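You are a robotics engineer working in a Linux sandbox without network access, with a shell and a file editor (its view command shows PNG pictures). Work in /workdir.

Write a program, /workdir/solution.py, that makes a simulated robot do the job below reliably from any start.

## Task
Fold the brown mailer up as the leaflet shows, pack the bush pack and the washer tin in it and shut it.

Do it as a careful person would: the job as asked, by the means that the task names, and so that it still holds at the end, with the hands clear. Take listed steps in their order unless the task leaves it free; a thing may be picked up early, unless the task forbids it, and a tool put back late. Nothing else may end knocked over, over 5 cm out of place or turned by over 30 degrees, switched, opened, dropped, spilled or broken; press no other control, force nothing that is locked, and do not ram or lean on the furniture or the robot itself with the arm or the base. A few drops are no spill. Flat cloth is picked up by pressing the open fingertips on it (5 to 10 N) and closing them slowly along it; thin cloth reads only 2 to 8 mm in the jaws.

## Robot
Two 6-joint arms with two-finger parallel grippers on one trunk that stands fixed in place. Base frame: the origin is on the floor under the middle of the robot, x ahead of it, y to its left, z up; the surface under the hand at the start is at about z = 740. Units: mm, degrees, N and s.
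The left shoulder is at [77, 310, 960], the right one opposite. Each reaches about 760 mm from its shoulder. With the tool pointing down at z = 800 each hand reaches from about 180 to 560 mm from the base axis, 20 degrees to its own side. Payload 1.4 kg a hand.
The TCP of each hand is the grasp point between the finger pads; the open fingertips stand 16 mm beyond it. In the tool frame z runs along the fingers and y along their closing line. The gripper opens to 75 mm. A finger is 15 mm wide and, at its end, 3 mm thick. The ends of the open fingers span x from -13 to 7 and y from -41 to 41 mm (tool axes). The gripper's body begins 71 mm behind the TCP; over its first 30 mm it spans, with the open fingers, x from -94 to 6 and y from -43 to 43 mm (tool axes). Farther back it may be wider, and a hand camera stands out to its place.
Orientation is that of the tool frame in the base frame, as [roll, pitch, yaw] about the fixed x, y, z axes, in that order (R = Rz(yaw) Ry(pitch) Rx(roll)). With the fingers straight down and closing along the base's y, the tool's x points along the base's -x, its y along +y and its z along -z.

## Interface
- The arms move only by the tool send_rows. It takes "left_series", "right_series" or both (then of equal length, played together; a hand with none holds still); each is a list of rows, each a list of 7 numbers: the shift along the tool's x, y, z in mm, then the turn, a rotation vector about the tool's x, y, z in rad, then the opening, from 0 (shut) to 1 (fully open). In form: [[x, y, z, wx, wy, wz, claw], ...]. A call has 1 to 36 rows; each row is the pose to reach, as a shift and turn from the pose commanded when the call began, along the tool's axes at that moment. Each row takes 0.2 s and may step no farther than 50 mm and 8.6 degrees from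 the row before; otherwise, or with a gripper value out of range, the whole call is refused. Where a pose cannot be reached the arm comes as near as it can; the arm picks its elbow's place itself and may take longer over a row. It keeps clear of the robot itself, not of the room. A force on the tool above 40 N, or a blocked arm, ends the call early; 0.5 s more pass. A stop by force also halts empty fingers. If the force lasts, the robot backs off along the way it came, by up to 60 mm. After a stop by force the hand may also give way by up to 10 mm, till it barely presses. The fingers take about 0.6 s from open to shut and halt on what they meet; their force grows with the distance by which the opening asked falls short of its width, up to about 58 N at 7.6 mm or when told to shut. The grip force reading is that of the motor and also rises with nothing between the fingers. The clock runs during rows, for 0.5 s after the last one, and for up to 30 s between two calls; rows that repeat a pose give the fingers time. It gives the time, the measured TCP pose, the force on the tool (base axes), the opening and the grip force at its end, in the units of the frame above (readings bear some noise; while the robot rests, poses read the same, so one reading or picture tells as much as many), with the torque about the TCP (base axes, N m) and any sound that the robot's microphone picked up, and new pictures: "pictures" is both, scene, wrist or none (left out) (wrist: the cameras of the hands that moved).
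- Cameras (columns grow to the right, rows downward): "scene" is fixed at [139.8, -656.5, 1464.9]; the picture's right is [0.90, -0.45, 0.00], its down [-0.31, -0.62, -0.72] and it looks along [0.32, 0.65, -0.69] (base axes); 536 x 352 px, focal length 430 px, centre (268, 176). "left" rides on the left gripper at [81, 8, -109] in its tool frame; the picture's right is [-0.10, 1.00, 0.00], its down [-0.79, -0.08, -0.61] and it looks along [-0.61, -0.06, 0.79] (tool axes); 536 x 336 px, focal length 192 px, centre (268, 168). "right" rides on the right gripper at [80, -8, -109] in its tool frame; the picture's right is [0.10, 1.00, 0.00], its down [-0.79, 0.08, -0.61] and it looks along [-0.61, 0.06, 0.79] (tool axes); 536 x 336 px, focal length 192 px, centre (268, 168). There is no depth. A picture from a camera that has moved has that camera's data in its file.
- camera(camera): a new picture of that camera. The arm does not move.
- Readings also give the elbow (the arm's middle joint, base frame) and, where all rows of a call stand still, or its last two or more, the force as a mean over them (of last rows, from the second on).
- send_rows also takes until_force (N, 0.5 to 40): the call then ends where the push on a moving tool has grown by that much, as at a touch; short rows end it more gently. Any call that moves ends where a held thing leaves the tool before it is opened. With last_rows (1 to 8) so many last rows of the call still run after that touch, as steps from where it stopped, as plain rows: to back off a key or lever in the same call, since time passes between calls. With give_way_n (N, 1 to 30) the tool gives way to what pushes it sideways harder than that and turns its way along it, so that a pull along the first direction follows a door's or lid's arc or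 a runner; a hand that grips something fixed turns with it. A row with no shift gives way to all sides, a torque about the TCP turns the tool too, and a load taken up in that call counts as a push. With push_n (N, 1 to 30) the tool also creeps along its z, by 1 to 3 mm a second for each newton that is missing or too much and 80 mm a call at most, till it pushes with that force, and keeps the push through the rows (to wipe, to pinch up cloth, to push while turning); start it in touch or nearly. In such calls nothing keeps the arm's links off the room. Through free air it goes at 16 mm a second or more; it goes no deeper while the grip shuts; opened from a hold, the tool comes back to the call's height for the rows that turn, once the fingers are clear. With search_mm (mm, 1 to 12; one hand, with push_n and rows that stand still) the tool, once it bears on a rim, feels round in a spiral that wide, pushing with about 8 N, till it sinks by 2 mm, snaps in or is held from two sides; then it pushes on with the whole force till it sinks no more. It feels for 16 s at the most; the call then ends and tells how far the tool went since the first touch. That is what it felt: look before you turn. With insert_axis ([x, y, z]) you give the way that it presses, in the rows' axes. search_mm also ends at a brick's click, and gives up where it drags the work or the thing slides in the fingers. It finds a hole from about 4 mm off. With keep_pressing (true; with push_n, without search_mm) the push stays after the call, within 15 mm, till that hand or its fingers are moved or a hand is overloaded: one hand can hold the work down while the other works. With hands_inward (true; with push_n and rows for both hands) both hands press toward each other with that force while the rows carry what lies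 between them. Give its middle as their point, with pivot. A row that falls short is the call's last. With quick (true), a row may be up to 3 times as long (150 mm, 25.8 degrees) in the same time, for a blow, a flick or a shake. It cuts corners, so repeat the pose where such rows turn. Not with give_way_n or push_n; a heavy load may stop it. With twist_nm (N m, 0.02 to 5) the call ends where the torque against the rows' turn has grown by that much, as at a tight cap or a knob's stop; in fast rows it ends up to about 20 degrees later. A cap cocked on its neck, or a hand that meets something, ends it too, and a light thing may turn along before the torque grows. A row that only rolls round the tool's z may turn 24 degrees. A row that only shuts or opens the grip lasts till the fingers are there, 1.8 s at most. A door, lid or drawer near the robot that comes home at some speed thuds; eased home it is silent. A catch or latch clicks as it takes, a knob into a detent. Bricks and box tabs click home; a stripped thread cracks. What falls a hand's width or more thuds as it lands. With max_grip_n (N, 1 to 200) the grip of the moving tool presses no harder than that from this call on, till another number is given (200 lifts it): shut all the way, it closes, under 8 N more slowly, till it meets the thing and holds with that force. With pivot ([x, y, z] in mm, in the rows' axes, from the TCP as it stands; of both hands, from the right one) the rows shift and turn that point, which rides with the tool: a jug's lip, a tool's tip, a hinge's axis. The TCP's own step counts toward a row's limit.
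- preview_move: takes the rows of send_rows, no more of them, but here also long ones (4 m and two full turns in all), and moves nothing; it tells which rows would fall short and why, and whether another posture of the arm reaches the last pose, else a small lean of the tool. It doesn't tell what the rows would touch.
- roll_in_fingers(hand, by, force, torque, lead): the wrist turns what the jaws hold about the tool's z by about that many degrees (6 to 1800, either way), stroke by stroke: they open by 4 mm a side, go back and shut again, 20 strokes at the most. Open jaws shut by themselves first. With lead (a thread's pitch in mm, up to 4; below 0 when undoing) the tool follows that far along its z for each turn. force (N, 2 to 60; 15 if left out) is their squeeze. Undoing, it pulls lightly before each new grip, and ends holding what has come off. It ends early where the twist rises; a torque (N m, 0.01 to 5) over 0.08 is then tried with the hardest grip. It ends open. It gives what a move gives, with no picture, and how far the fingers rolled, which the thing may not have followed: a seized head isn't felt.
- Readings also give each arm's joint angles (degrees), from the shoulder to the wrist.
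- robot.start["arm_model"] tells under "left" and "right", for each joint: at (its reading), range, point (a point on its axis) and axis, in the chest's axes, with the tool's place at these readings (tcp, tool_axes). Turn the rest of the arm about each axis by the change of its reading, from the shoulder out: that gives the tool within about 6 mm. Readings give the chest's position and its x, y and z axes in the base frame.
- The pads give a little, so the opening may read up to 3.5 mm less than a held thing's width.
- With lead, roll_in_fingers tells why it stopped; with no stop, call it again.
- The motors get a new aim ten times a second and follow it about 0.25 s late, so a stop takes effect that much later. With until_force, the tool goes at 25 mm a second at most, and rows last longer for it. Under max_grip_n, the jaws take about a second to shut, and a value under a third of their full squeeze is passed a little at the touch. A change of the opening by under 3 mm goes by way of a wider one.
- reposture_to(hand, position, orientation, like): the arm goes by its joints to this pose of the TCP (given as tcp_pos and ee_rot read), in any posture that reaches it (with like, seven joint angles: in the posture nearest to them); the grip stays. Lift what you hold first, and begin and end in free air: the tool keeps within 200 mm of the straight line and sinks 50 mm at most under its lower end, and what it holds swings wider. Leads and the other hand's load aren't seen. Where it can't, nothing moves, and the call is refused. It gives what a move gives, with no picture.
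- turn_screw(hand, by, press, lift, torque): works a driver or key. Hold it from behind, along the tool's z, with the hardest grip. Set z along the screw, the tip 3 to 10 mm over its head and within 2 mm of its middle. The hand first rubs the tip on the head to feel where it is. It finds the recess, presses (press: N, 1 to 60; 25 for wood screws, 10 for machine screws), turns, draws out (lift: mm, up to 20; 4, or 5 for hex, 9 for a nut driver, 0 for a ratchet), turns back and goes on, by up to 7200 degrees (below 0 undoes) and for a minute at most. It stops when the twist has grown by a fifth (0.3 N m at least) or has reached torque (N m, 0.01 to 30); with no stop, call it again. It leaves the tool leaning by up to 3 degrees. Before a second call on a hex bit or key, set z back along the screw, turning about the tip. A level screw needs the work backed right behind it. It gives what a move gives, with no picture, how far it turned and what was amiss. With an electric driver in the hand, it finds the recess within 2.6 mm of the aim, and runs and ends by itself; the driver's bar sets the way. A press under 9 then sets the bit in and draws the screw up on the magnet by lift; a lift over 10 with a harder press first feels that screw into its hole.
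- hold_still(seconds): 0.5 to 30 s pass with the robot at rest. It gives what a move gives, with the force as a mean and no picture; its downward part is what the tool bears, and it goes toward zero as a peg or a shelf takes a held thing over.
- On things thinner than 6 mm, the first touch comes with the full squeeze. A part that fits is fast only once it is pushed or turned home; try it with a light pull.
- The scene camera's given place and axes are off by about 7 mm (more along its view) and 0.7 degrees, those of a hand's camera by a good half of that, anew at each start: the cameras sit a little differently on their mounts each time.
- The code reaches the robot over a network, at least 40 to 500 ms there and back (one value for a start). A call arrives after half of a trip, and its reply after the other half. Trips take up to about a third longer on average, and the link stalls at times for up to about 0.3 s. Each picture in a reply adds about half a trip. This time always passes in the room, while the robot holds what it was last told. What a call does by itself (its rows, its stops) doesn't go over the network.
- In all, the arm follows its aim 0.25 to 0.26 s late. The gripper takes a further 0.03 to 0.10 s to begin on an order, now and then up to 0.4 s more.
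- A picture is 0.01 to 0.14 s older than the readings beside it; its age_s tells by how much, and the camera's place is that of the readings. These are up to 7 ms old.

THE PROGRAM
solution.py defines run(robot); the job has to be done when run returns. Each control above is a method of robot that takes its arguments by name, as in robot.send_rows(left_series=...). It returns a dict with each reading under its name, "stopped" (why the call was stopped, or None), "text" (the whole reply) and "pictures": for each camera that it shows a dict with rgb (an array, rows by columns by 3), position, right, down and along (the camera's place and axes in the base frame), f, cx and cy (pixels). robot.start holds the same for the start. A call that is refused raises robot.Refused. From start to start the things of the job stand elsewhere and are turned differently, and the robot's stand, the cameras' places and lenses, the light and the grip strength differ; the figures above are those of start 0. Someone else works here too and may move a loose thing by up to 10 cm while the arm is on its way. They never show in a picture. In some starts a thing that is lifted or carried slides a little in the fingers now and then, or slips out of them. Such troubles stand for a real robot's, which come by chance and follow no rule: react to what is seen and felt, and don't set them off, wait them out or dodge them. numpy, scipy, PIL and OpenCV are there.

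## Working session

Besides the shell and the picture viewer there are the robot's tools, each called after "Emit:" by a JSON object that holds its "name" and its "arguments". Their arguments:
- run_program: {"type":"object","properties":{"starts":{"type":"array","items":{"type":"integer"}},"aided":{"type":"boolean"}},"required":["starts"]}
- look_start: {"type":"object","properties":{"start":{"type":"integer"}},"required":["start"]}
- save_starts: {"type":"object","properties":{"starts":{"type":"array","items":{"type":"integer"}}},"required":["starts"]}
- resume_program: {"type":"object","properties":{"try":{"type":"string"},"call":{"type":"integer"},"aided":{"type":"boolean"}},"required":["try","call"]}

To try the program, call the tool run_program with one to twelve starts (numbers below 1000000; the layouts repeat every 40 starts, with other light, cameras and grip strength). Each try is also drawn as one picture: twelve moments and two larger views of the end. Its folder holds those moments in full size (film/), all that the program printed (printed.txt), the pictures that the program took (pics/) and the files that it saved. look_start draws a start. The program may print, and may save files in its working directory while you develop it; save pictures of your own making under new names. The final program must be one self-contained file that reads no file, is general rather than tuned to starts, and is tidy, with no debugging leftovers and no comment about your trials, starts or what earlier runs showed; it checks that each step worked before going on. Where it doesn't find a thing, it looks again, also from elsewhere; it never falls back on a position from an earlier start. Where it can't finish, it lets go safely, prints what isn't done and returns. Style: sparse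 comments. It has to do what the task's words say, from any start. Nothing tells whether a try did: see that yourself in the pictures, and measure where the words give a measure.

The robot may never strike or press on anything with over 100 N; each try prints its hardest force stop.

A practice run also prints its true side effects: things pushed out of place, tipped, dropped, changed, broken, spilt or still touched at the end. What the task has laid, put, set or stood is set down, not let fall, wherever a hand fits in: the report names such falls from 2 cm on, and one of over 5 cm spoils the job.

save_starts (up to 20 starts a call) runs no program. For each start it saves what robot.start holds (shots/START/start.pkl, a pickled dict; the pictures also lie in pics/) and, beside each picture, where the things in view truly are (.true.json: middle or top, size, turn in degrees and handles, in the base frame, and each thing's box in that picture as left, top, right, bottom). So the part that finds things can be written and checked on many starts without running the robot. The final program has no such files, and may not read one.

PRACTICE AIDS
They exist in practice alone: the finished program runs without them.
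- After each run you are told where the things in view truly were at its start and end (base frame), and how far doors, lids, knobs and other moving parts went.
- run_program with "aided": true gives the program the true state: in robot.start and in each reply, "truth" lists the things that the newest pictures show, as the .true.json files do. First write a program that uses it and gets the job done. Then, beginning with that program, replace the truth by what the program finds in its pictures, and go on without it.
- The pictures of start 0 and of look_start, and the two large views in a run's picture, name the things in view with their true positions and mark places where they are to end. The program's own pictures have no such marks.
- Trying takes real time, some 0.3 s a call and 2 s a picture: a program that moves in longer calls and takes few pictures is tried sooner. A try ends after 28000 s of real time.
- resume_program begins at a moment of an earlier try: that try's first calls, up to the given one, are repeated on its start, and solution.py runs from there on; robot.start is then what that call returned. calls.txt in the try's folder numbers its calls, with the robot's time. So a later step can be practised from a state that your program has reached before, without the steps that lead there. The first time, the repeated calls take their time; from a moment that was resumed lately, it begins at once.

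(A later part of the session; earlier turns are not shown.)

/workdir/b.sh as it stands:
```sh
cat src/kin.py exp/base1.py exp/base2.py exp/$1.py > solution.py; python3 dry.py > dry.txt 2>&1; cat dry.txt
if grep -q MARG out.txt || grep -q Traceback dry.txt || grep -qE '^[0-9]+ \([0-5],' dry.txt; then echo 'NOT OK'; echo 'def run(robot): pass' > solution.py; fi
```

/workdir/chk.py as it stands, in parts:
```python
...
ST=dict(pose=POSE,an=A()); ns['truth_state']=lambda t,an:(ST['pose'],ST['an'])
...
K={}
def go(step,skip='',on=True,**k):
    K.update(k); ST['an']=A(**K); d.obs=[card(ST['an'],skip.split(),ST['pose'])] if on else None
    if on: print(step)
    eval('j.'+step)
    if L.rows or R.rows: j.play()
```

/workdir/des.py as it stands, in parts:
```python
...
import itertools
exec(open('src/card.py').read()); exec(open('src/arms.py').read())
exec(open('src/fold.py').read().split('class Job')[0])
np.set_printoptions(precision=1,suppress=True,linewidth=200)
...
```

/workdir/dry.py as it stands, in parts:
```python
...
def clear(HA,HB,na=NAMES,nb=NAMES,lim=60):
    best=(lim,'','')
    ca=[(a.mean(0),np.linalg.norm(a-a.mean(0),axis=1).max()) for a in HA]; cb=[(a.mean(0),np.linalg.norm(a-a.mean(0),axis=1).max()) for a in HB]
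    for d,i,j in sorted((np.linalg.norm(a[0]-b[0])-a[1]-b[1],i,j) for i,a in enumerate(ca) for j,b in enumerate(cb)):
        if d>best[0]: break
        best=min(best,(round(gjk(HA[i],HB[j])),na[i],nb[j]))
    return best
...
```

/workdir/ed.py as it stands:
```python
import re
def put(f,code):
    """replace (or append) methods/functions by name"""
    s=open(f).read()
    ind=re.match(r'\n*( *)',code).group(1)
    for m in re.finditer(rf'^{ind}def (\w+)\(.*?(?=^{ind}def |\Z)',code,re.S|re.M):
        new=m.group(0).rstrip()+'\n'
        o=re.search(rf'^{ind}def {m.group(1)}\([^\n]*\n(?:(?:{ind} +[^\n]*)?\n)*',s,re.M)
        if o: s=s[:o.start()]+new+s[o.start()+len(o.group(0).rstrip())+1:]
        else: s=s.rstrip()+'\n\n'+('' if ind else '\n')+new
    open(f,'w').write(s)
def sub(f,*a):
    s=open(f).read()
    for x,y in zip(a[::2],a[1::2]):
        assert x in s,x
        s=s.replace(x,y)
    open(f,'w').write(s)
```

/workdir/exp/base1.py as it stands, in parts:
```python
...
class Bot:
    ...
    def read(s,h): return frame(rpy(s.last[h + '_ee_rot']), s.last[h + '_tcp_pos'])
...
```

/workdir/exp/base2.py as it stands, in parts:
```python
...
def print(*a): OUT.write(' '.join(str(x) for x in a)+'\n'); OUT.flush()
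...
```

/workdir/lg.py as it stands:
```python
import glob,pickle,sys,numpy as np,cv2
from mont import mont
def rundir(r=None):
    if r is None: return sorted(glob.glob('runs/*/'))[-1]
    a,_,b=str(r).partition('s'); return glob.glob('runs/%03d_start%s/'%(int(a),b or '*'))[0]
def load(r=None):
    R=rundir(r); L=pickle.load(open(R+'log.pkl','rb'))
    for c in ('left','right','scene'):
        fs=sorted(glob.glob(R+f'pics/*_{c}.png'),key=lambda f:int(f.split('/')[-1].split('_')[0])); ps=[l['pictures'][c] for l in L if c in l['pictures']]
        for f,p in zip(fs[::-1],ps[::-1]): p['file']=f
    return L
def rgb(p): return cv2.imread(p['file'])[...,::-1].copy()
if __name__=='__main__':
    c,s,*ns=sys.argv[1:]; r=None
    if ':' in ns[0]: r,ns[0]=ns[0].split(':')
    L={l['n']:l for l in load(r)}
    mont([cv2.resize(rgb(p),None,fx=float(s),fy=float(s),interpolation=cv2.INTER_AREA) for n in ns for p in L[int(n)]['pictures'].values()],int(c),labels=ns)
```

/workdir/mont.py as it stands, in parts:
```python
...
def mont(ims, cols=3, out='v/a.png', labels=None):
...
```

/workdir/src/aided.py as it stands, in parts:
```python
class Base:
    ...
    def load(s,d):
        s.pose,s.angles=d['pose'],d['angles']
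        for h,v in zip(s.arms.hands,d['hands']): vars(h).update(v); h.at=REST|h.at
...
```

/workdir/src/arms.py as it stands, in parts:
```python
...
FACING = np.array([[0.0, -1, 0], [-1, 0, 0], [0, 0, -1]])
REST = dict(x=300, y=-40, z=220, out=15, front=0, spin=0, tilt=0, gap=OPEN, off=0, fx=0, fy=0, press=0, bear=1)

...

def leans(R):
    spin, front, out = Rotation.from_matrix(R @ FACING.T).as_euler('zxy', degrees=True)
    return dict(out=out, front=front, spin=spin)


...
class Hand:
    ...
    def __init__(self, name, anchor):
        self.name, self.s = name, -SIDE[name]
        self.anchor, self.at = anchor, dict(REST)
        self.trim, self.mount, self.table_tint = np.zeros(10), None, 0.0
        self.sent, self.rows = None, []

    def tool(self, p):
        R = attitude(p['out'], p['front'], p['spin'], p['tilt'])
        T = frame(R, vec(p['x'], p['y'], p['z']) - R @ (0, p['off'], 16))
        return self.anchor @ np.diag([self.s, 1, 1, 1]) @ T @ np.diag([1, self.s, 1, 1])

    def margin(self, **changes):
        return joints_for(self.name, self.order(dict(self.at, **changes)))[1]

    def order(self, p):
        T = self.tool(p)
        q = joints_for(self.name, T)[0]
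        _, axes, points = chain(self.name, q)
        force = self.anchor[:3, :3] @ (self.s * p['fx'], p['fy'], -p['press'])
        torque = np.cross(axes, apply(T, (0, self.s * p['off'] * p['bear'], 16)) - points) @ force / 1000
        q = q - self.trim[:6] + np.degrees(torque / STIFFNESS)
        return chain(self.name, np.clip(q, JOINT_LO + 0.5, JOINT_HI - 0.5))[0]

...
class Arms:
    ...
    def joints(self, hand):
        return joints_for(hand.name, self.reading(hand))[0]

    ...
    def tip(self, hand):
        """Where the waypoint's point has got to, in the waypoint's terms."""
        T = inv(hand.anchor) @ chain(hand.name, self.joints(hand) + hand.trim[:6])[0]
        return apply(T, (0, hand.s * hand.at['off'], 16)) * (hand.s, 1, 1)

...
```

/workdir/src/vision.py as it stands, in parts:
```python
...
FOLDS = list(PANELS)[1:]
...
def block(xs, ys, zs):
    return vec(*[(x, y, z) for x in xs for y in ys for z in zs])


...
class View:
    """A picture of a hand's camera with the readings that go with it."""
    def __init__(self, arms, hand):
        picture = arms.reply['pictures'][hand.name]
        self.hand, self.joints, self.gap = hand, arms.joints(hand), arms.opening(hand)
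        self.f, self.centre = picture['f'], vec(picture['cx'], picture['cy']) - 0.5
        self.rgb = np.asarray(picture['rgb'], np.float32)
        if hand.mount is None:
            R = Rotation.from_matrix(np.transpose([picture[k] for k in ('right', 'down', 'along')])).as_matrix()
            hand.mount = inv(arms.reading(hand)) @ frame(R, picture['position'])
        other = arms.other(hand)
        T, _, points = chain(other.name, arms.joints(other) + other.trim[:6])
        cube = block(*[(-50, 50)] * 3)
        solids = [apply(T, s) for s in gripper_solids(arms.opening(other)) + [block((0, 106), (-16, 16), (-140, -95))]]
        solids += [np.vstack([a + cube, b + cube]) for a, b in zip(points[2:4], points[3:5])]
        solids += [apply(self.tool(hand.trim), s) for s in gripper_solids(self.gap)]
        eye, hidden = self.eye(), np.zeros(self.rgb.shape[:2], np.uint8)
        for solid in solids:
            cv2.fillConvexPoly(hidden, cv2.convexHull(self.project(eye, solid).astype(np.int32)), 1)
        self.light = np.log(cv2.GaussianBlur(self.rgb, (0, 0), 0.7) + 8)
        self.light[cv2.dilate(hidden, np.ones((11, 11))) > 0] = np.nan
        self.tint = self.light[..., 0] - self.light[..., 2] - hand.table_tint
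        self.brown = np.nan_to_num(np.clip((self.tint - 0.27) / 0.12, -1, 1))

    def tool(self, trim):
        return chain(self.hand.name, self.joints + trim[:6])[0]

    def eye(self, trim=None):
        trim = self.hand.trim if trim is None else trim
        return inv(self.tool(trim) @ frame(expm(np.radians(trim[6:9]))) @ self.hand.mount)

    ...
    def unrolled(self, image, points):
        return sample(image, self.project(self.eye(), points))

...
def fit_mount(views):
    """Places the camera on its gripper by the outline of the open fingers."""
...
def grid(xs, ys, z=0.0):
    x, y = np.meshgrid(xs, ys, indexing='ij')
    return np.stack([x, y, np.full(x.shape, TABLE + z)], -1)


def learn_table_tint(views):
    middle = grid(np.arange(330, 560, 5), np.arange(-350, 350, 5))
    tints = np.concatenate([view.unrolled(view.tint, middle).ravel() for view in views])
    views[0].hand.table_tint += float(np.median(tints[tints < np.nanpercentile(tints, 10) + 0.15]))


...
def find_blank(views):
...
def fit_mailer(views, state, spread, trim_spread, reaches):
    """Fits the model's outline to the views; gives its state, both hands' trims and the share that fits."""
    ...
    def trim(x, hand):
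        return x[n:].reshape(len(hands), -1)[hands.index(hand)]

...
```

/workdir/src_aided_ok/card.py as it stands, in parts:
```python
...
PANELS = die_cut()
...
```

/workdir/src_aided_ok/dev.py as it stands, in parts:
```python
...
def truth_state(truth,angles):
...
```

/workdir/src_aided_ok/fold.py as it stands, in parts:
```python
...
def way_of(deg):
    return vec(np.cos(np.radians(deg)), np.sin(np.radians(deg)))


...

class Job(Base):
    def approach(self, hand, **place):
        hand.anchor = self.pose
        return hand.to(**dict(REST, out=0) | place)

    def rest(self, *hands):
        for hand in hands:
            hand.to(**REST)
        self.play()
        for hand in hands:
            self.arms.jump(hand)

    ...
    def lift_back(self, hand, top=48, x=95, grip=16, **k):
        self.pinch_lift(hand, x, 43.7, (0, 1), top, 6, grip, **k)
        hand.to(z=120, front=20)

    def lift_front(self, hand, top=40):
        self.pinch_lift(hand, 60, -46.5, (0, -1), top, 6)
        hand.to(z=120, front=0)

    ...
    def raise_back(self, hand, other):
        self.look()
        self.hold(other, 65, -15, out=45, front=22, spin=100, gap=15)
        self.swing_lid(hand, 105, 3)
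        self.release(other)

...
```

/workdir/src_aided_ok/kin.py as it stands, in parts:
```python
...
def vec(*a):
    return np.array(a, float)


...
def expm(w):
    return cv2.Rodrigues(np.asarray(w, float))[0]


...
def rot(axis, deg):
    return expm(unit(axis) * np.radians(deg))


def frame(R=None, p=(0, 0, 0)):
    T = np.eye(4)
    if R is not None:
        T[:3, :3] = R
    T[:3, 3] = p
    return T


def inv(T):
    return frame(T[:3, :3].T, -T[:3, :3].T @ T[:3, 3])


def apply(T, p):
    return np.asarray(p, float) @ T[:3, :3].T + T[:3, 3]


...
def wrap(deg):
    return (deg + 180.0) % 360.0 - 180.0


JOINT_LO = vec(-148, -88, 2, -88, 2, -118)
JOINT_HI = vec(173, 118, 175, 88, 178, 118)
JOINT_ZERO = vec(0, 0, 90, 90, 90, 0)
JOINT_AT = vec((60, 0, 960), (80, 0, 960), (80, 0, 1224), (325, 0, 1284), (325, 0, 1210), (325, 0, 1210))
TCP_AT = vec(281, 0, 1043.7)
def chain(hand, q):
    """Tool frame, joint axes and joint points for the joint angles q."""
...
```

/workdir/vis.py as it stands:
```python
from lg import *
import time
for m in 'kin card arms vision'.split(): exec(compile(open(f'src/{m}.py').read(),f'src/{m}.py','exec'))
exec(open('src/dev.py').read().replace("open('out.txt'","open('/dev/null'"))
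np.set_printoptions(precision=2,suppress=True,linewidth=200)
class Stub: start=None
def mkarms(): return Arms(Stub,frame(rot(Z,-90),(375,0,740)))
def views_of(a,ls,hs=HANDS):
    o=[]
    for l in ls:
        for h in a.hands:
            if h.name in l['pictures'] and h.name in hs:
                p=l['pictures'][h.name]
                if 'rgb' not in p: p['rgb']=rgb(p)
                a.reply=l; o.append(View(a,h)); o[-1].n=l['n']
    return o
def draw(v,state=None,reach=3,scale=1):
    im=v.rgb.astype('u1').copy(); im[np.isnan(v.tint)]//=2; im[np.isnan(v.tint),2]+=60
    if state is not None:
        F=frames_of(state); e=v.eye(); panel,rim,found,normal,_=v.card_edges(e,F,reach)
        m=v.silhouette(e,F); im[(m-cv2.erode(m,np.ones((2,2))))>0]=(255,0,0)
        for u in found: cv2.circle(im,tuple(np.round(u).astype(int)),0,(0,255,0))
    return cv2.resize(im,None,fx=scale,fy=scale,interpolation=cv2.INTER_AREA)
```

View /workdir/v/b.png

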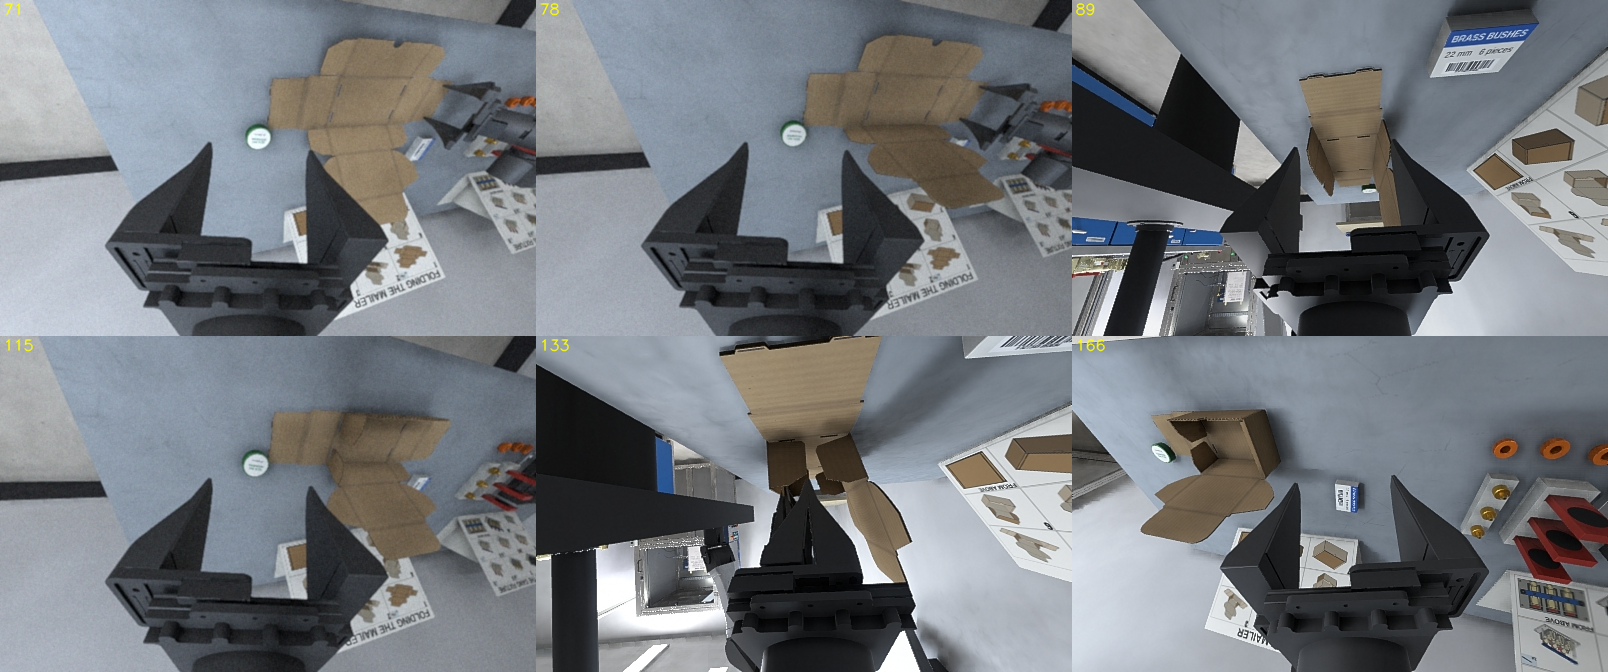

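```bash
cd /workdir && cat > t.py <<'EOF'
from ed import *
sub('src/arms.py',"""def leans(R):
    spin, front, out = Rotation.from_matrix(R @ FACING.T).as_euler('zxy', degrees=True)
    return dict(out=out, front=front, spin=spin)
""","""def joint_errors(trim, q):
    swing = np.radians(q - (15, 20, 100, 50, 80, 0))
    return trim[:6] + trim[6:12] * swing + trim[12:18] * swing ** 2
""",
"""REST = dict(""","""# A hand's trim: per joint an offset, a gain and a bow; the shoulder's tilt and shift; the camera's shift and bloom.
TRIM_SPREAD = np.r_[2, 2, 2, 2, 2, 4, [0.7] * 6, [0.2] * 6, 0.3, 0.5, 3, 3, 1.5, 1, 1, 1, 0.3]
REST = dict(""",
"np.zeros(10), None, 0.0","np.zeros(len(TRIM_SPREAD)), None, 0.0",
"""    def margin(self, **changes):""","""    def shoulder_error(self, trim):
        R, shoulder = expm(np.radians([*trim[18:20], 0])), vec(60, -300 * self.s, 960)
        return frame(R, shoulder - R @ shoulder + trim[20:23])

    def true_tool(self, q, trim):
        return self.shoulder_error(trim) @ chain(self.name, q + joint_errors(trim, q))[0]

    def margin(self, **changes):""",
"""        T = self.tool(p)
        q = joints_for""","""        T = inv(self.shoulder_error(self.trim)) @ self.tool(p)
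        q = joints_for""",
"q = q - self.trim[:6] + np.degrees","q = q - joint_errors(self.trim, q) + np.degrees",
"chain(hand.name, self.joints(hand) + hand.trim[:6])[0]","hand.true_tool(self.joints(hand), hand.trim)")
sub('src/vision.py',"""    def tool(self, trim):
        return chain(self.hand.name, self.joints + trim[:6])[0]

""","",
"inv(self.tool(trim) @ frame(expm(np.radians(trim[6:9]))) @ self.hand.mount)","inv(self.hand.true_tool(self.joints, trim) @ frame(p=trim[23:26]) @ self.hand.mount)",
"apply(self.tool(hand.trim), s)","apply(hand.true_tool(self.joints, hand.trim), s)",
"+ t[9])","+ t[26])")
EOF
python3 t.py; cat >> vis.py <<'EOF'
def true_state(L):
    tr=[t for l in L for t in l.get('truth') or []]; P,an=truth_state(tr,dict.fromkeys(PANELS,0))
    return np.r_[P[:2,3],np.degrees(np.arctan2(P[1,0],P[0,0])),0,0,0,[an[k] for k in FOLDS]]
def survey(L):
    a=mkarms(); vs=views_of(a,L)
    for h in a.hands: w=[v for v in vs if v.hand is h]; fit_mount(w); learn_table_tint(w)
    vs=views_of(a,L); st=find_blank(vs)
    st,tr,share=fit_mailer(vs,st,np.r_[30,30,10,np.zeros(19)],TRIM_SPREAD,(25,20,14,8,4,3,3))
    for h in a.hands: h.trim=tr[h]
    return a,views_of(a,L),st,share
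EOF
cat > t.py <<'EOF'
from vis import *
ims=[]
for s in (2,6,9,15,23,28,1,34):
    L=load(f'42s{s}'); t=time.time(); a,vs,st,share=survey(L[3:]); print(s,st[:3],(st-true_state(L))[:3],round(share,2),round(time.time()-t,1))
    P=grid(np.arange(900,60,-3),np.arange(700,-700,-3))
    im=np.nanmedian([np.exp(v.unrolled(v.light,P))-8 for v in vs],0)
    ims.append(np.nan_to_num(im).clip(0,255).astype('u1'))
mont(ims,3)
EOF
python3 t.py 2>&1 | grep -v -i warn
```

```text
  im=np.nanmedian([np.exp(v.unrolled(v.light,P))-8 for v in vs],0)
2 [354.83  76.9  -83.39] [-11.26   7.01   1.6 ] 0.98 2.0
6 [ 343.42 -163.94   -8.82] [-1.37  0.65  0.34] 0.97 1.9
9 [ 431.26 -109.84   -9.2 ] [-8.34 -6.99 -0.95] 0.98 1.7
15 [ 395.87 -156.48 -118.68] [-8.06  3.43  0.27] 0.98 1.8
23 [ 457.5    44.95 -147.93] [-13.94  -4.42  -1.14] 0.98 1.8
28 [ 496.3  -270.04 -213.37] [  -9.68    1.98 -359.72] 0.98 1.8
1 [ 274.09 -108.01 -133.81] [-10.2    2.69   0.23] 0.96 1.8
34 [ 493.5   -77.42 -124.47] [-6.03  5.3   0.59] 0.99 1.7
```

View /workdir/v/a.png

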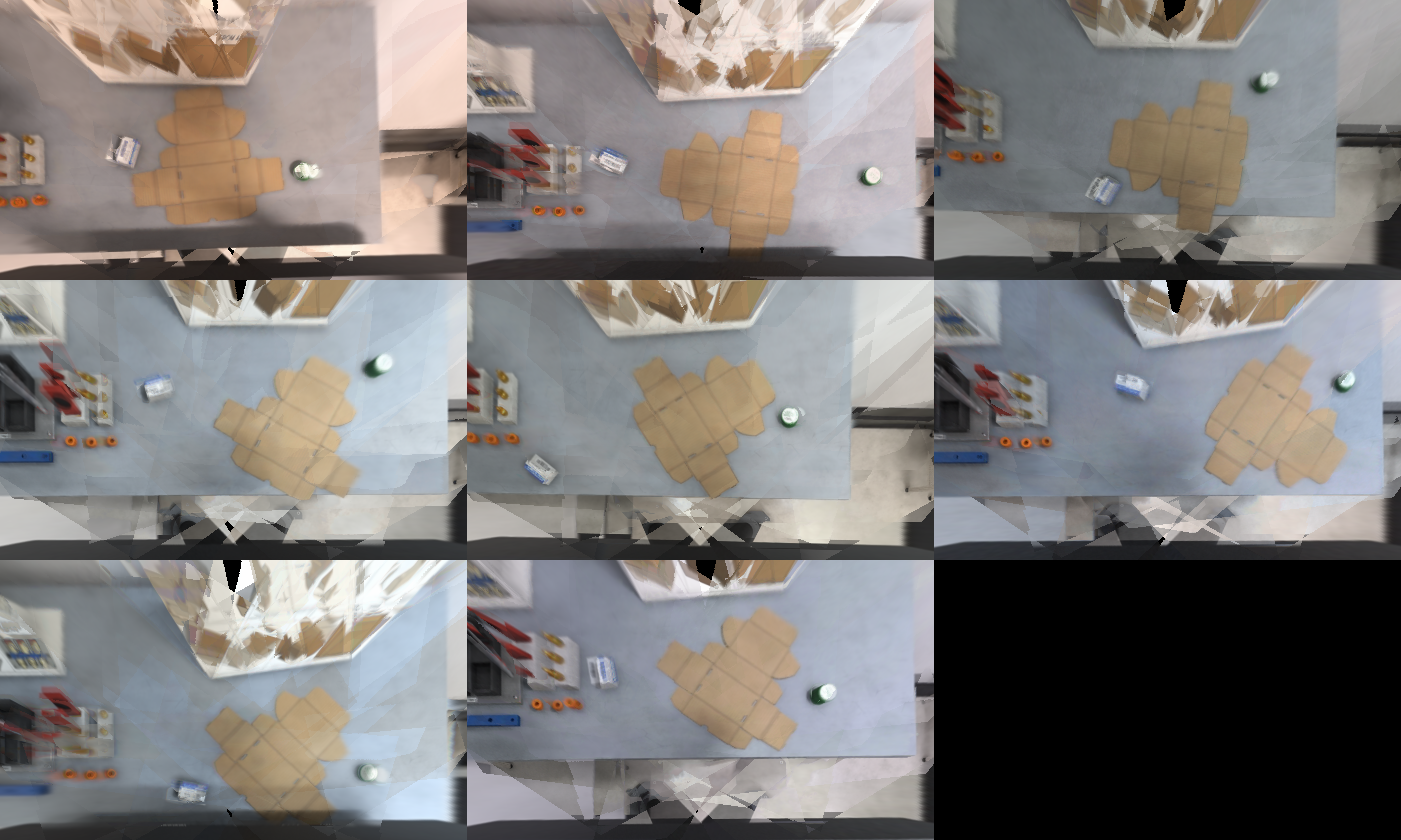

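```bash
cd /workdir && cat > t.py <<'EOF'
from vis import *
import warnings; warnings.simplefilter('ignore')
ims=[]; T=[]; S={}
for s in (2,6,9,15,23,28,1,34):
    L=load(f'42s{s}'); a,vs,st,share=survey(L[3:]); st=true_state(L)
    for h in a.hands: h.trim*=0
    _,tr,share=fit_mailer(vs,st,st*0,TRIM_SPREAD,(25,20,14,8,4,3,3))
    for h in a.hands: h.trim=tr[h]; t=h.trim.copy(); t[[18,21,24]]*=h.s; T.append(t)
    for name in ('washer tin','bush pack'):
        t=[t for l in L for t in l.get('truth') or [] if t['name']==name][-1]
        P=apply(frame(rot(Z,t['yaw']),(*t['centre'][:2],0)),grid(np.arange(-55,55),np.arange(-55,55),19))
        c=[np.exp(v.unrolled(v.light,P))-8 for v in vs]; h=a.right if 'tin' in name else a.left
        ims+=[np.nan_to_num(i).clip(0,255).astype('u1') for i in [np.nanmedian(c,0)]+[i for i,v in zip(c,vs) if v.hand is h]]
mont(ims,12); T=np.array(T); print(T.mean(0)); print(T.std(0))
EOF
python3 t.py
```

```text
[ 0.34  0.18  0.33  0.53  0.15  0.61 -0.23 -0.24 -0.87 -0.3  -0.91 -0.19  0.03  0.01  0.01 -0.05 -0.03 -0.1  -0.09 -0.37  3.9  -1.15 -0.6   1.89 -0.23 -0.23 -0.17]
[0.41 1.02 0.85 1.6  1.11 2.3  0.39 0.38 0.24 0.11 0.13 0.08 0.02 0.01 0.03 0.03 0.01 0.07 0.14 0.31 3.08 2.64 0.39 0.71 0.48 0.19 0.09]
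```

View /workdir/v/a.png

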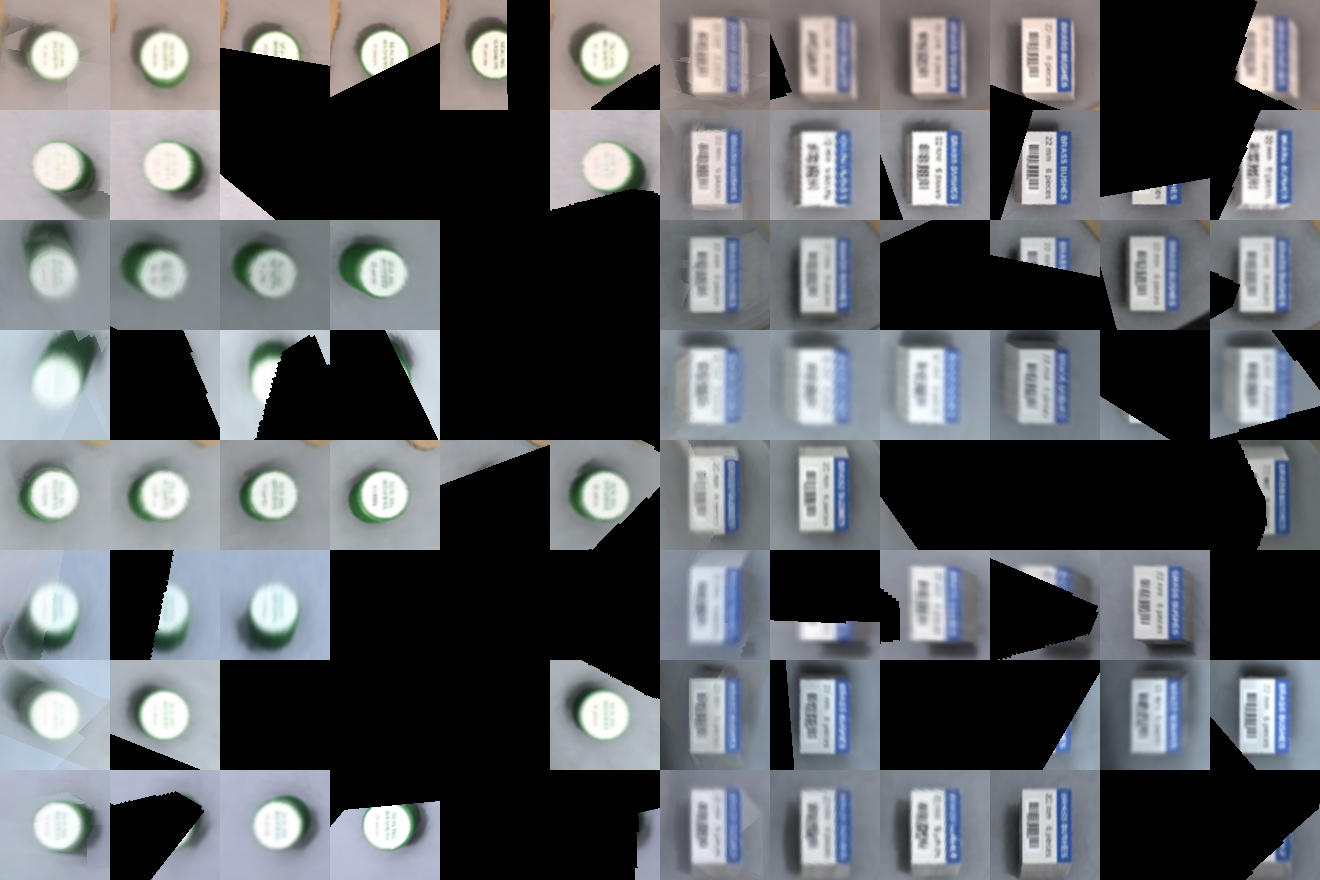

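```bash
cd /workdir && cat > src/items.py <<'EOF'


def oblong(x, y0, y1):
    return vec((-x, y0), (x, y0), (x, y1), (-x, y1))


def disc(r):
    return r * vec(*[way_of(deg) for deg in range(0, 360, 15)])


# Name: (height, the colour that gives it away, its side and then the patches on its top as outline and colour).
ITEMS = {
    'washer tin': (18, vec(-1.3, 2, -0.7), [(disc(26), (25, 60, 30)), (disc(26), (60, 125, 65)), (disc(23), (220,) * 3)]),
    'bush pack': (20, vec(-1, 0, 1), [
        (oblong(37, -25, 25), (115,) * 3), (oblong(37, -25, 25), (210,) * 3), (oblong(36, 11, 24), (80, 110, 185)),
        (oblong(23, -19, -8), (125,) * 3), (oblong(28, -2, 4), (175,) * 3)]),
}


def features(light):
    light = np.where(np.isnan(light), np.nanmedian(light, (0, 1)), light)
    return cv2.GaussianBlur((light - 0.6 * light.mean(2, keepdims=True)).astype(np.float32), (0, 0), 0.8)


def match_item(view, name, near):
    """Compares the view around a place with drawings of the item; gives the score, x, y and turn."""
    height, _, patches = ITEMS[name]
    points = grid(*(c + np.arange(-80, 81, 2) for c in near), height)
    seen, ray = features(view.unrolled(view.light, points)), inv(view.eye())[:3, 3] - (*near, TABLE)

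    def match(turn):
        drawing = np.full((51, 51, 3), (135, 140, 148), np.uint8)
        for k, (outline, colour) in enumerate(patches):
            corners = outline @ rot(Z, turn)[:2, :2].T
            corners = np.vstack([corners, corners + (k == 0) * height * ray[:2] / ray[2]])
            hull = cv2.convexHull((8 * corners[:, ::-1] + 400).astype(np.int32))
            cv2.fillConvexPoly(drawing, hull, colour, shift=4)
        score = cv2.matchTemplate(seen, features(np.log(drawing + 8.0)), cv2.TM_CCOEFF_NORMED)
        return score.max(), *points[25:-25, 25:-25].reshape(-1, 3)[score.argmax(), :2], turn

    if name == 'washer tin':
        return match(0)
    turn = max(map(match, range(0, 360, 15)))[3]
    return max(map(match, turn + np.arange(-7.5, 8, 1.5)))


def find_item(views, name):
    points, matches = grid(np.arange(100, 820, 4), np.arange(-680, 680, 4), 15), [(0, 0, 0, 0)]
    for view in views:
        colour = view.unrolled(view.light, points) @ ITEMS[name][1]
        ray = inv(view.eye())[:3, 3] - points
        colour[ray[..., 2] < 0.4 * np.linalg.norm(ray, axis=2)] = np.nan
        if np.isnan(colour).all():
            continue
        colour = cv2.GaussianBlur(np.nan_to_num(colour - np.nanmedian(colour)), (0, 0), 3)
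        peaks = (colour == ndimage.maximum_filter(colour, 15)) & (colour > 0.04)
        matches += [match_item(view, name, near[:2]) for near in points[peaks][np.argsort(-colour[peaks])[:6]]]
    return max(matches)
EOF
python3 - <<'EOF'
from ed import *
s=open('src/fold.py').read(); head,rest=s.split('class Job')
open('src/fold.py','w').write('\n\nclass Job'+rest)
sub('src/kin.py',"JOINT_LO =",head.strip()+"\n\n\nJOINT_LO =")
sub('vis.py',"'kin card arms vision'","'kin card arms vision items'")
sub('src/arms.py',"REST = dict(","USUAL_TRIM = np.r_[[0] * 6, -0.25, -0.2, -0.7, -0.25, -0.8, -0.15, [0] * 6, 0, -0.4, 3.5, 0, -0.5, 1.6, 0, -0.2, -0.15]\nREST = dict(","np.zeros(len(TRIM_SPREAD)), None","USUAL_TRIM, None")
EOF
cat > t.py <<'EOF'
from vis import *
import warnings; warnings.simplefilter('ignore')
mi=match_item; M=[]
import vis
def mm(*a): r=mi(*a); M.append(r); return r
vis.match_item=mm
for s in (2,6,9,15,23,28,1,34):
    L=load(f'42s{s}'); a,vs,st,share=survey(L[3:]); print(s,wrap((st-true_state(L))[:3]),end=' ')
    for name in ITEMS:
        t=[t for l in L for t in l.get('truth') or [] if t['name']==name][-1]; M.clear(); t0=time.time()
        r=find_item(vs,name); m=np.array(M); good=np.linalg.norm(m[:,1:3]-t['centre'][:2],axis=1)<40
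        print('|',np.round(wrap(np.array(r[1:])-[*t['centre'][:2],t['yaw']])),np.sort(m[good,0])[::-1][:3],round(m[~good,0].max(),2),round(time.time()-t0,1),end=' ')
    print()
EOF
python3 t.py
```

```text
2 [-6.98  7.19  1.62] | [  4.   9. 164.] [0.84 0.83 0.81] 0.36 0.1 | [-15.   8.   2.] [0.69 0.68 0.63] 0.36 2.3 
6 [2.64 0.28 0.28] | [  4.   1. -47.] [0.85 0.83] 0.47 0.1 | [ 1. -2.  0.] [0.83 0.81 0.79] 0.59 2.2 
9 [-3.74 -7.33 -0.98] | [-8. -9. 63.] [0.92 0.89 0.89] 0.37 0.1 | [ 2. -7. -1.] [0.79 0.71 0.71] 0.55 2.3 
15 [-3.1   3.38  0.27] | [-2.  6. 32.] [0.89 0.87 0.87] 0.29 0.1 | [-4.  3.  1.] [0.77 0.77 0.76] 0.57 1.5 
23 [-8.81 -4.65 -1.17] | [-14.  -4. 100.] [0.89 0.89 0.89] 0.16 0.1 | [ 0. -3. -1.] [0.78 0.76] 0.38 2.7 
28 [-5.06  1.3   0.2 ] | [  -4.    5. -149.] [0.86 0.75] 0.27 0.1 | [-8. -1. -3.] [0.77 0.76 0.75] 0.58 1.3 
1 [-6.    2.5   0.16] | [ -5.   3. 153.] [0.82 0.81 0.75] 0.16 0.1 | [-6.  2.  2.] [0.82 0.7  0.69] 0.54 1.9 
34 [-1.11  4.93  0.54] | [  1.   6. -36.] [0.91 0.9  0.85] 0.38 0.1 | [-6.  4.  2.] [0.73 0.72 0.7 ] 0.58 2.7 
```

```bash
cd /workdir && cat > t.py <<'EOF'
from vis import *
import warnings; warnings.simplefilter('ignore')
C={n:[] for n in ITEMS}
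for s in (2,6,9,15,23,28,1,34):
    L=load(f'42s{s}'); a,vs,st,share=survey(L[3:])
    for name in ITEMS:
        t=[t for l in L for t in l.get('truth') or [] if t['name']==name][-1]
        for v in vs:
            if np.linalg.norm(inv(v.eye())[:3,3]-t['centre'])>460: continue
            r=match_item(v,name,t['centre'][:2])
            if r[0]>.65:
                P=apply(frame(rot(Z,r[3]),(*r[1:3],0)),grid(np.arange(-50,51),np.arange(-50,51),ITEMS[name][0])); c=v.unrolled(v.light,P); C[name].append(c-np.nanmedian(np.r_[c[0],c[-1],c[:,0],c[:,-1]],0))
ims=[]
for n in C:
    m=np.exp(np.nanmedian(C[n],0))*148-8; ims.append(cv2.resize(m.clip(0,255).astype('u1'),None,fx=3,fy=3)); print(n,len(C[n]))
    k=20 if 'pack' in n else 3
    print([(y,m[50-k:50+k,50+y].mean(0).astype(int).tolist()) for y in range(-30,31,2)])
print([(x,m[50+x,33:42].mean(0).astype(int).tolist()) for x in range(-42,43,4)])
EOF
python3 t.py
```

```text
washer tin 11
[(-30, [129, 133, 130]), (-28, [122, 131, 122]), (-26, [111, 132, 110]), (-24, [142, 155, 136]), (-22, [191, 192, 180]), (-20, [203, 204, 200]), (-18, [206, 204, 200]), (-16, [203, 203, 195]), (-14, [195, 194, 185]), (-12, [192, 191, 179]), (-10, [188, 192, 177]), (-8, [186, 192, 177]), (-6, [186, 193, 177]), (-4, [185, 190, 174]), (-2, [182, 189, 173]), (0, [182, 186, 172]), (2, [182, 190, 177]), (4, [191, 195, 184]), (6, [193, 195, 184]), (8, [187, 192, 180]), (10, [184, 187, 176]), (12, [192, 190, 181]), (14, [199, 197, 187]), (16, [205, 202, 197]), (18, [206, 204, 199]), (20, [196, 201, 190]), (22, [177, 182, 166]), (24, [106, 121, 104]), (26, [77, 92, 75]), (28, [71, 77, 70]), (30, [72, 73, 69])]
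bush pack 14
[(-30, [91, 88, 85]), (-28, [104, 99, 93]), (-26, [140, 136, 130]), (-24, [222, 216, 205]), (-22, [244, 237, 227]), (-20, [221, 216, 210]), (-18, [185, 181, 176]), (-16, [164, 159, 155]), (-14, [162, 157, 153]), (-12, [163, 159, 154]), (-10, [173, 169, 164]), (-8, [219, 211, 201]), (-6, [247, 239, 227]), (-4, [245, 237, 225]), (-2, [235, 229, 219]), (0, [209, 203, 193]), (2, [201, 196, 186]), (4, [223, 216, 206]), (6, [244, 236, 226]), (8, [225, 225, 229]), (10, [135, 149, 180]), (12, [73, 98, 149]), (14, [108, 130, 173]), (16, [141, 159, 196]), (18, [140, 158, 193]), (20, [101, 125, 172]), (22, [71, 95, 147]), (24, [92, 108, 145]), (26, [119, 125, 141]), (28, [124, 125, 128]), (30, [126, 126, 127])]
[(-42, [133, 133, 132]), (-38, [159, 156, 153]), (-34, [242, 234, 222]), (-30, [244, 237, 226]), (-26, [249, 244, 233]), (-22, [164, 161, 156]), (-18, [171, 166, 162]), (-14, [182, 177, 172]), (-10, [158, 153, 148]), (-6, [180, 174, 170]), (-2, [159, 156, 152]), (2, [152, 148, 144]), (6, [153, 149, 144]), (10, [186, 181, 176]), (14, [173, 168, 165]), (18, [187, 181, 176]), (22, [228, 221, 213]), (26, [255, 246, 235]), (30, [247, 239, 226]), (34, [244, 237, 226]), (38, [160, 155, 148]), (42, [122, 122, 121])]
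```

```bash
cd /workdir && python3 - <<'EOF'
from ed import *
sub('src/items.py',"""        (oblong(37, -25, 25), (115,) * 3), (oblong(37, -25, 25), (210,) * 3), (oblong(36, 11, 24), (80, 110, 185)),
        (oblong(23, -19, -8), (125,) * 3), (oblong(28, -2, 4), (175,) * 3)]),""",
"""        (oblong(37, -25, 25), (105,) * 3), (oblong(37, -25, 25), (235,) * 3), (oblong(36, 10, 24), (70, 100, 165)),
        (oblong(31, 14, 19), (135, 160, 205)), (oblong(22, -19, -9), (160,) * 3), (oblong(28, -1, 3), (200,) * 3)]),""",
"np.full((51, 51, 3), (135, 140, 148), np.uint8)","np.full((101, 101, 3), (132, 137, 146), np.uint8)",
"(8 * corners[:, ::-1] + 400)","(16 * corners[:, ::-1] + 800)","np.log(drawing + 8.0)","np.log(cv2.pyrDown(drawing) + 8.0)",
"(disc(23), (220,) * 3)","(disc(23), (205,) * 3)")
EOF
cat > it.py <<'EOF'
from vis import *
import warnings; warnings.simplefilter('ignore')
mi=match_item; M=[]
import vis
def mm(*a): r=mi(*a); M.append(r); return r
vis.match_item=mm
for s in (2,6,9,15,23,28,1,34):
    L=load(f'42s{s}'); a,vs,st,share=survey(L[3:]); print(s,end=' ')
    for name in ITEMS:
        t=[t for l in L for t in l.get('truth') or [] if t['name']==name][-1]; M.clear(); t0=time.time()
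        r=find_item(vs,name); m=np.array(M); good=np.linalg.norm(m[:,1:3]-t['centre'][:2],axis=1)<70
        print('|',np.sort(m[good,0])[::-1][:3],m[~good][m[~good,0].argmax()][:3],end=' ')
    print()
EOF
python3 it.py
cat > t.py <<'EOF'
from vis import *
L=load('42s2'); a=mkarms(); views_of(a,L[3:4]); l=dict(L[3])
def fake(**p):
    for h in a.hands:
        T=h.tool(REST|p); l[h.name+'_tcp_pos']=T[:3,3]; l[h.name+'_ee_rot']=Rotation.from_matrix(T[:3,:3]).as_euler('xyz',degrees=True)
    a.reply=l; print(p,int(a.right.margin(**REST|p))); return [View(a,h) for h in a.hands]
P=grid(np.arange(760,150,-30),np.arange(20,-640,-20),19); n=0
for p in [dict(x=260,y=-70,z=260,out=0,front=4),dict(x=400,y=-40,z=250,out=-10,front=15,spin=-15),dict(x=370,y=70,z=270,out=0,front=42),dict(x=200,y=30,z=270,out=5,front=30),dict(x=200,y=0,z=200,out=25,front=10,spin=40),dict(x=170,y=0,z=220,out=10,spin=100),dict(x=190,y=-60,z=200,out=25,spin=-40)]:
    for v in fake(**p):
        ray=inv(v.eye())[:3,3]-P
        n=n+(np.all([np.isfinite(v.unrolled(v.tint,P+d)) for d in block((-30,30),(-30,30),(0,))],0)&(ray[...,2]>.55*np.linalg.norm(ray,axis=2)))
for x,r in zip(P[:,0,0],n): print(int(x),''.join(str(min(k,9)) for k in r))
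EOF
python3 t.py
```

```text
2 | [0.85 0.85 0.84] [  0.36 768.   -64.  ] | [0.84 0.82 0.8 ] [   0.52  400.   -202.  ] 
6 | [0.87 0.85] [   0.47  744.   -178.  ] | [0.89 0.89 0.88] [   0.5  336.  -344. ] 
9 | [0.94 0.91 0.91] [  0.38 394.   696.  ] | [0.86 0.84 0.84] [  0.49 656.   236.  ] 
15 | [0.91 0.9  0.9 ] [  0.29 376.   700.  ] | [0.85 0.83 0.81] [   0.63  350.   -422.  ] 
23 | [0.91 0.91 0.9 ] [  0.17 618.   610.  ] | [0.86 0.73] [   0.57  368.   -250.  ] 
28 | [0.89 0.78] [  0.28 614.   404.  ] | [0.84 0.84 0.83] [  0.44 390.   680.  ] 
1 | [0.84 0.83 0.78] [  0.17 630.   600.  ] | [0.83 0.8  0.79] [  0.53 326.   186.  ] 
34 | [0.93 0.92 0.87] [  0.38 424.   694.  ] | [0.81 0.78 0.78] [   0.46  498.   -346.  ] 
{'x': 260, 'y': -70, 'z': 260, 'out': 0, 'front': 4} 7
{'x': 400, 'y': -40, 'z': 250, 'out': -10, 'front': 15, 'spin': -15} 23
{'x': 370, 'y': 70, 'z': 270, 'out': 0, 'front': 42} 41
{'x': 200, 'y': 30, 'z': 270, 'out': 5, 'front': 30} 35
{'x': 200, 'y': 0, 'z': 200, 'out': 25, 'front': 10, 'spin': 40} 33
{'x': 170, 'y': 0, 'z': 220, 'out': 10, 'spin': 100} 15
{'x': 190, 'y': -60, 'z': 200, 'out': 25, 'spin': -40} 25
760 222000000001111111000000000000000
730 222232111222223333221111110000000
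700 343333211223333333222233222211000
670 545443323455444444322233332222111
640 565554653455544444322233333322111
610 565577764355554443322233333332122
580 666777677555555443322332222221211
550 999867877764454432311222222232111
520 787777777776555443222222222331111
490 787777777788555432222222233222222
460 999766666777644221111111222222222
430 666775676676532221121122222222222
400 887777677664332222222222222222223
370 888888767765332222222222222223333
340 888877665554111111112222222223332
310 787777555552211111111111111122112
280 544566555443322222222222221000000
250 444334344432211111111111100000000
220 101112111222221111111100000000000
190 000111111111221111110000000000000
160 000011111111112110000000000000000
```

```bash
cd /workdir && sed -i "s/^exec(open('src\/fold.py').read().split('class Job')\[0\])$//" des.py && sed -i "s/s.left.trim\[:6\]=.*$/s.left.trim=s.right.trim=np.zeros(27)/" src/aided.py && grep -n "PLATE" geo.py | head -3 && cat > t.py <<'EOF'
from chk import *
from lg import load
l=[l for l in load('36') if l['call']=='camera'][3]; print([k for k in l]); print(l['text'])
for cx in (275,300):
    ST['pose']=frame(rot(Z,-90),(cx,0,740)); K.clear(); print(cx)
    go('lift_front(R)','F rfe lfe'); go('lift_back(R)','B rbe',F=14); go('raise_back(R,L)','B Lid Tk rW',B=12); go('rest(L)',B=50)
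ST['pose']=frame(rot(Z,-90),(385,0,740))
go('lift_front(R)','F rfe lfe'); go('lift_front(R,25)','F rfe lfe')
EOF
python3 t.py
```

```text
23:PLATE=box((-60,150),(-430,430),(845,893))
31:            for P in hulls(h,np.delete(d[h+'_joint angles'],2),75)+[PLATE]:
['stopped', 'text', 'taken', 'truth', 'pictures', 'n', 'call', 'args']
taken
275
lift_front(R)
   5 rows 10 r:fin+/trunk 0@2 | r:plate/trunk 0@3
   6 rows 5 r:plate/trunk 0@0
   7 rows 8 r:plate/trunk 2@0
   12 rows 5 r:fin+/trunk 0@3
lift_back(R)
raise_back(R,L)
   24 rows 24 l:motor/trunk 2@20
   33 rows 8 l:motor/trunk 2@0 | l:[43, -4, 171, -34, 77, -42] 4@5
rest(L)
300
lift_front(R)
   36 rows 13 r:fin+/trunk 0@9 | r:rack+/trunk 0@11
   38 rows 8 r:fin+/trunk 2@0 | r:rack+/trunk 1@0
lift_back(R)
raise_back(R,L)
rest(L)
lift_front(R)
   69 rows 13 r:fin+/trunk 2@12 | r:rack+/trunk 1@12
   73 rows 8 r:j5/Lid 9@7 | r:[38, 70, 54, 87, 67, -59] 0@7
   76 rows 6 r:j5/Lid 9@0 | r:[38, 68, 55, 87, 67, -59] 0@4
lift_front(R,25)
```

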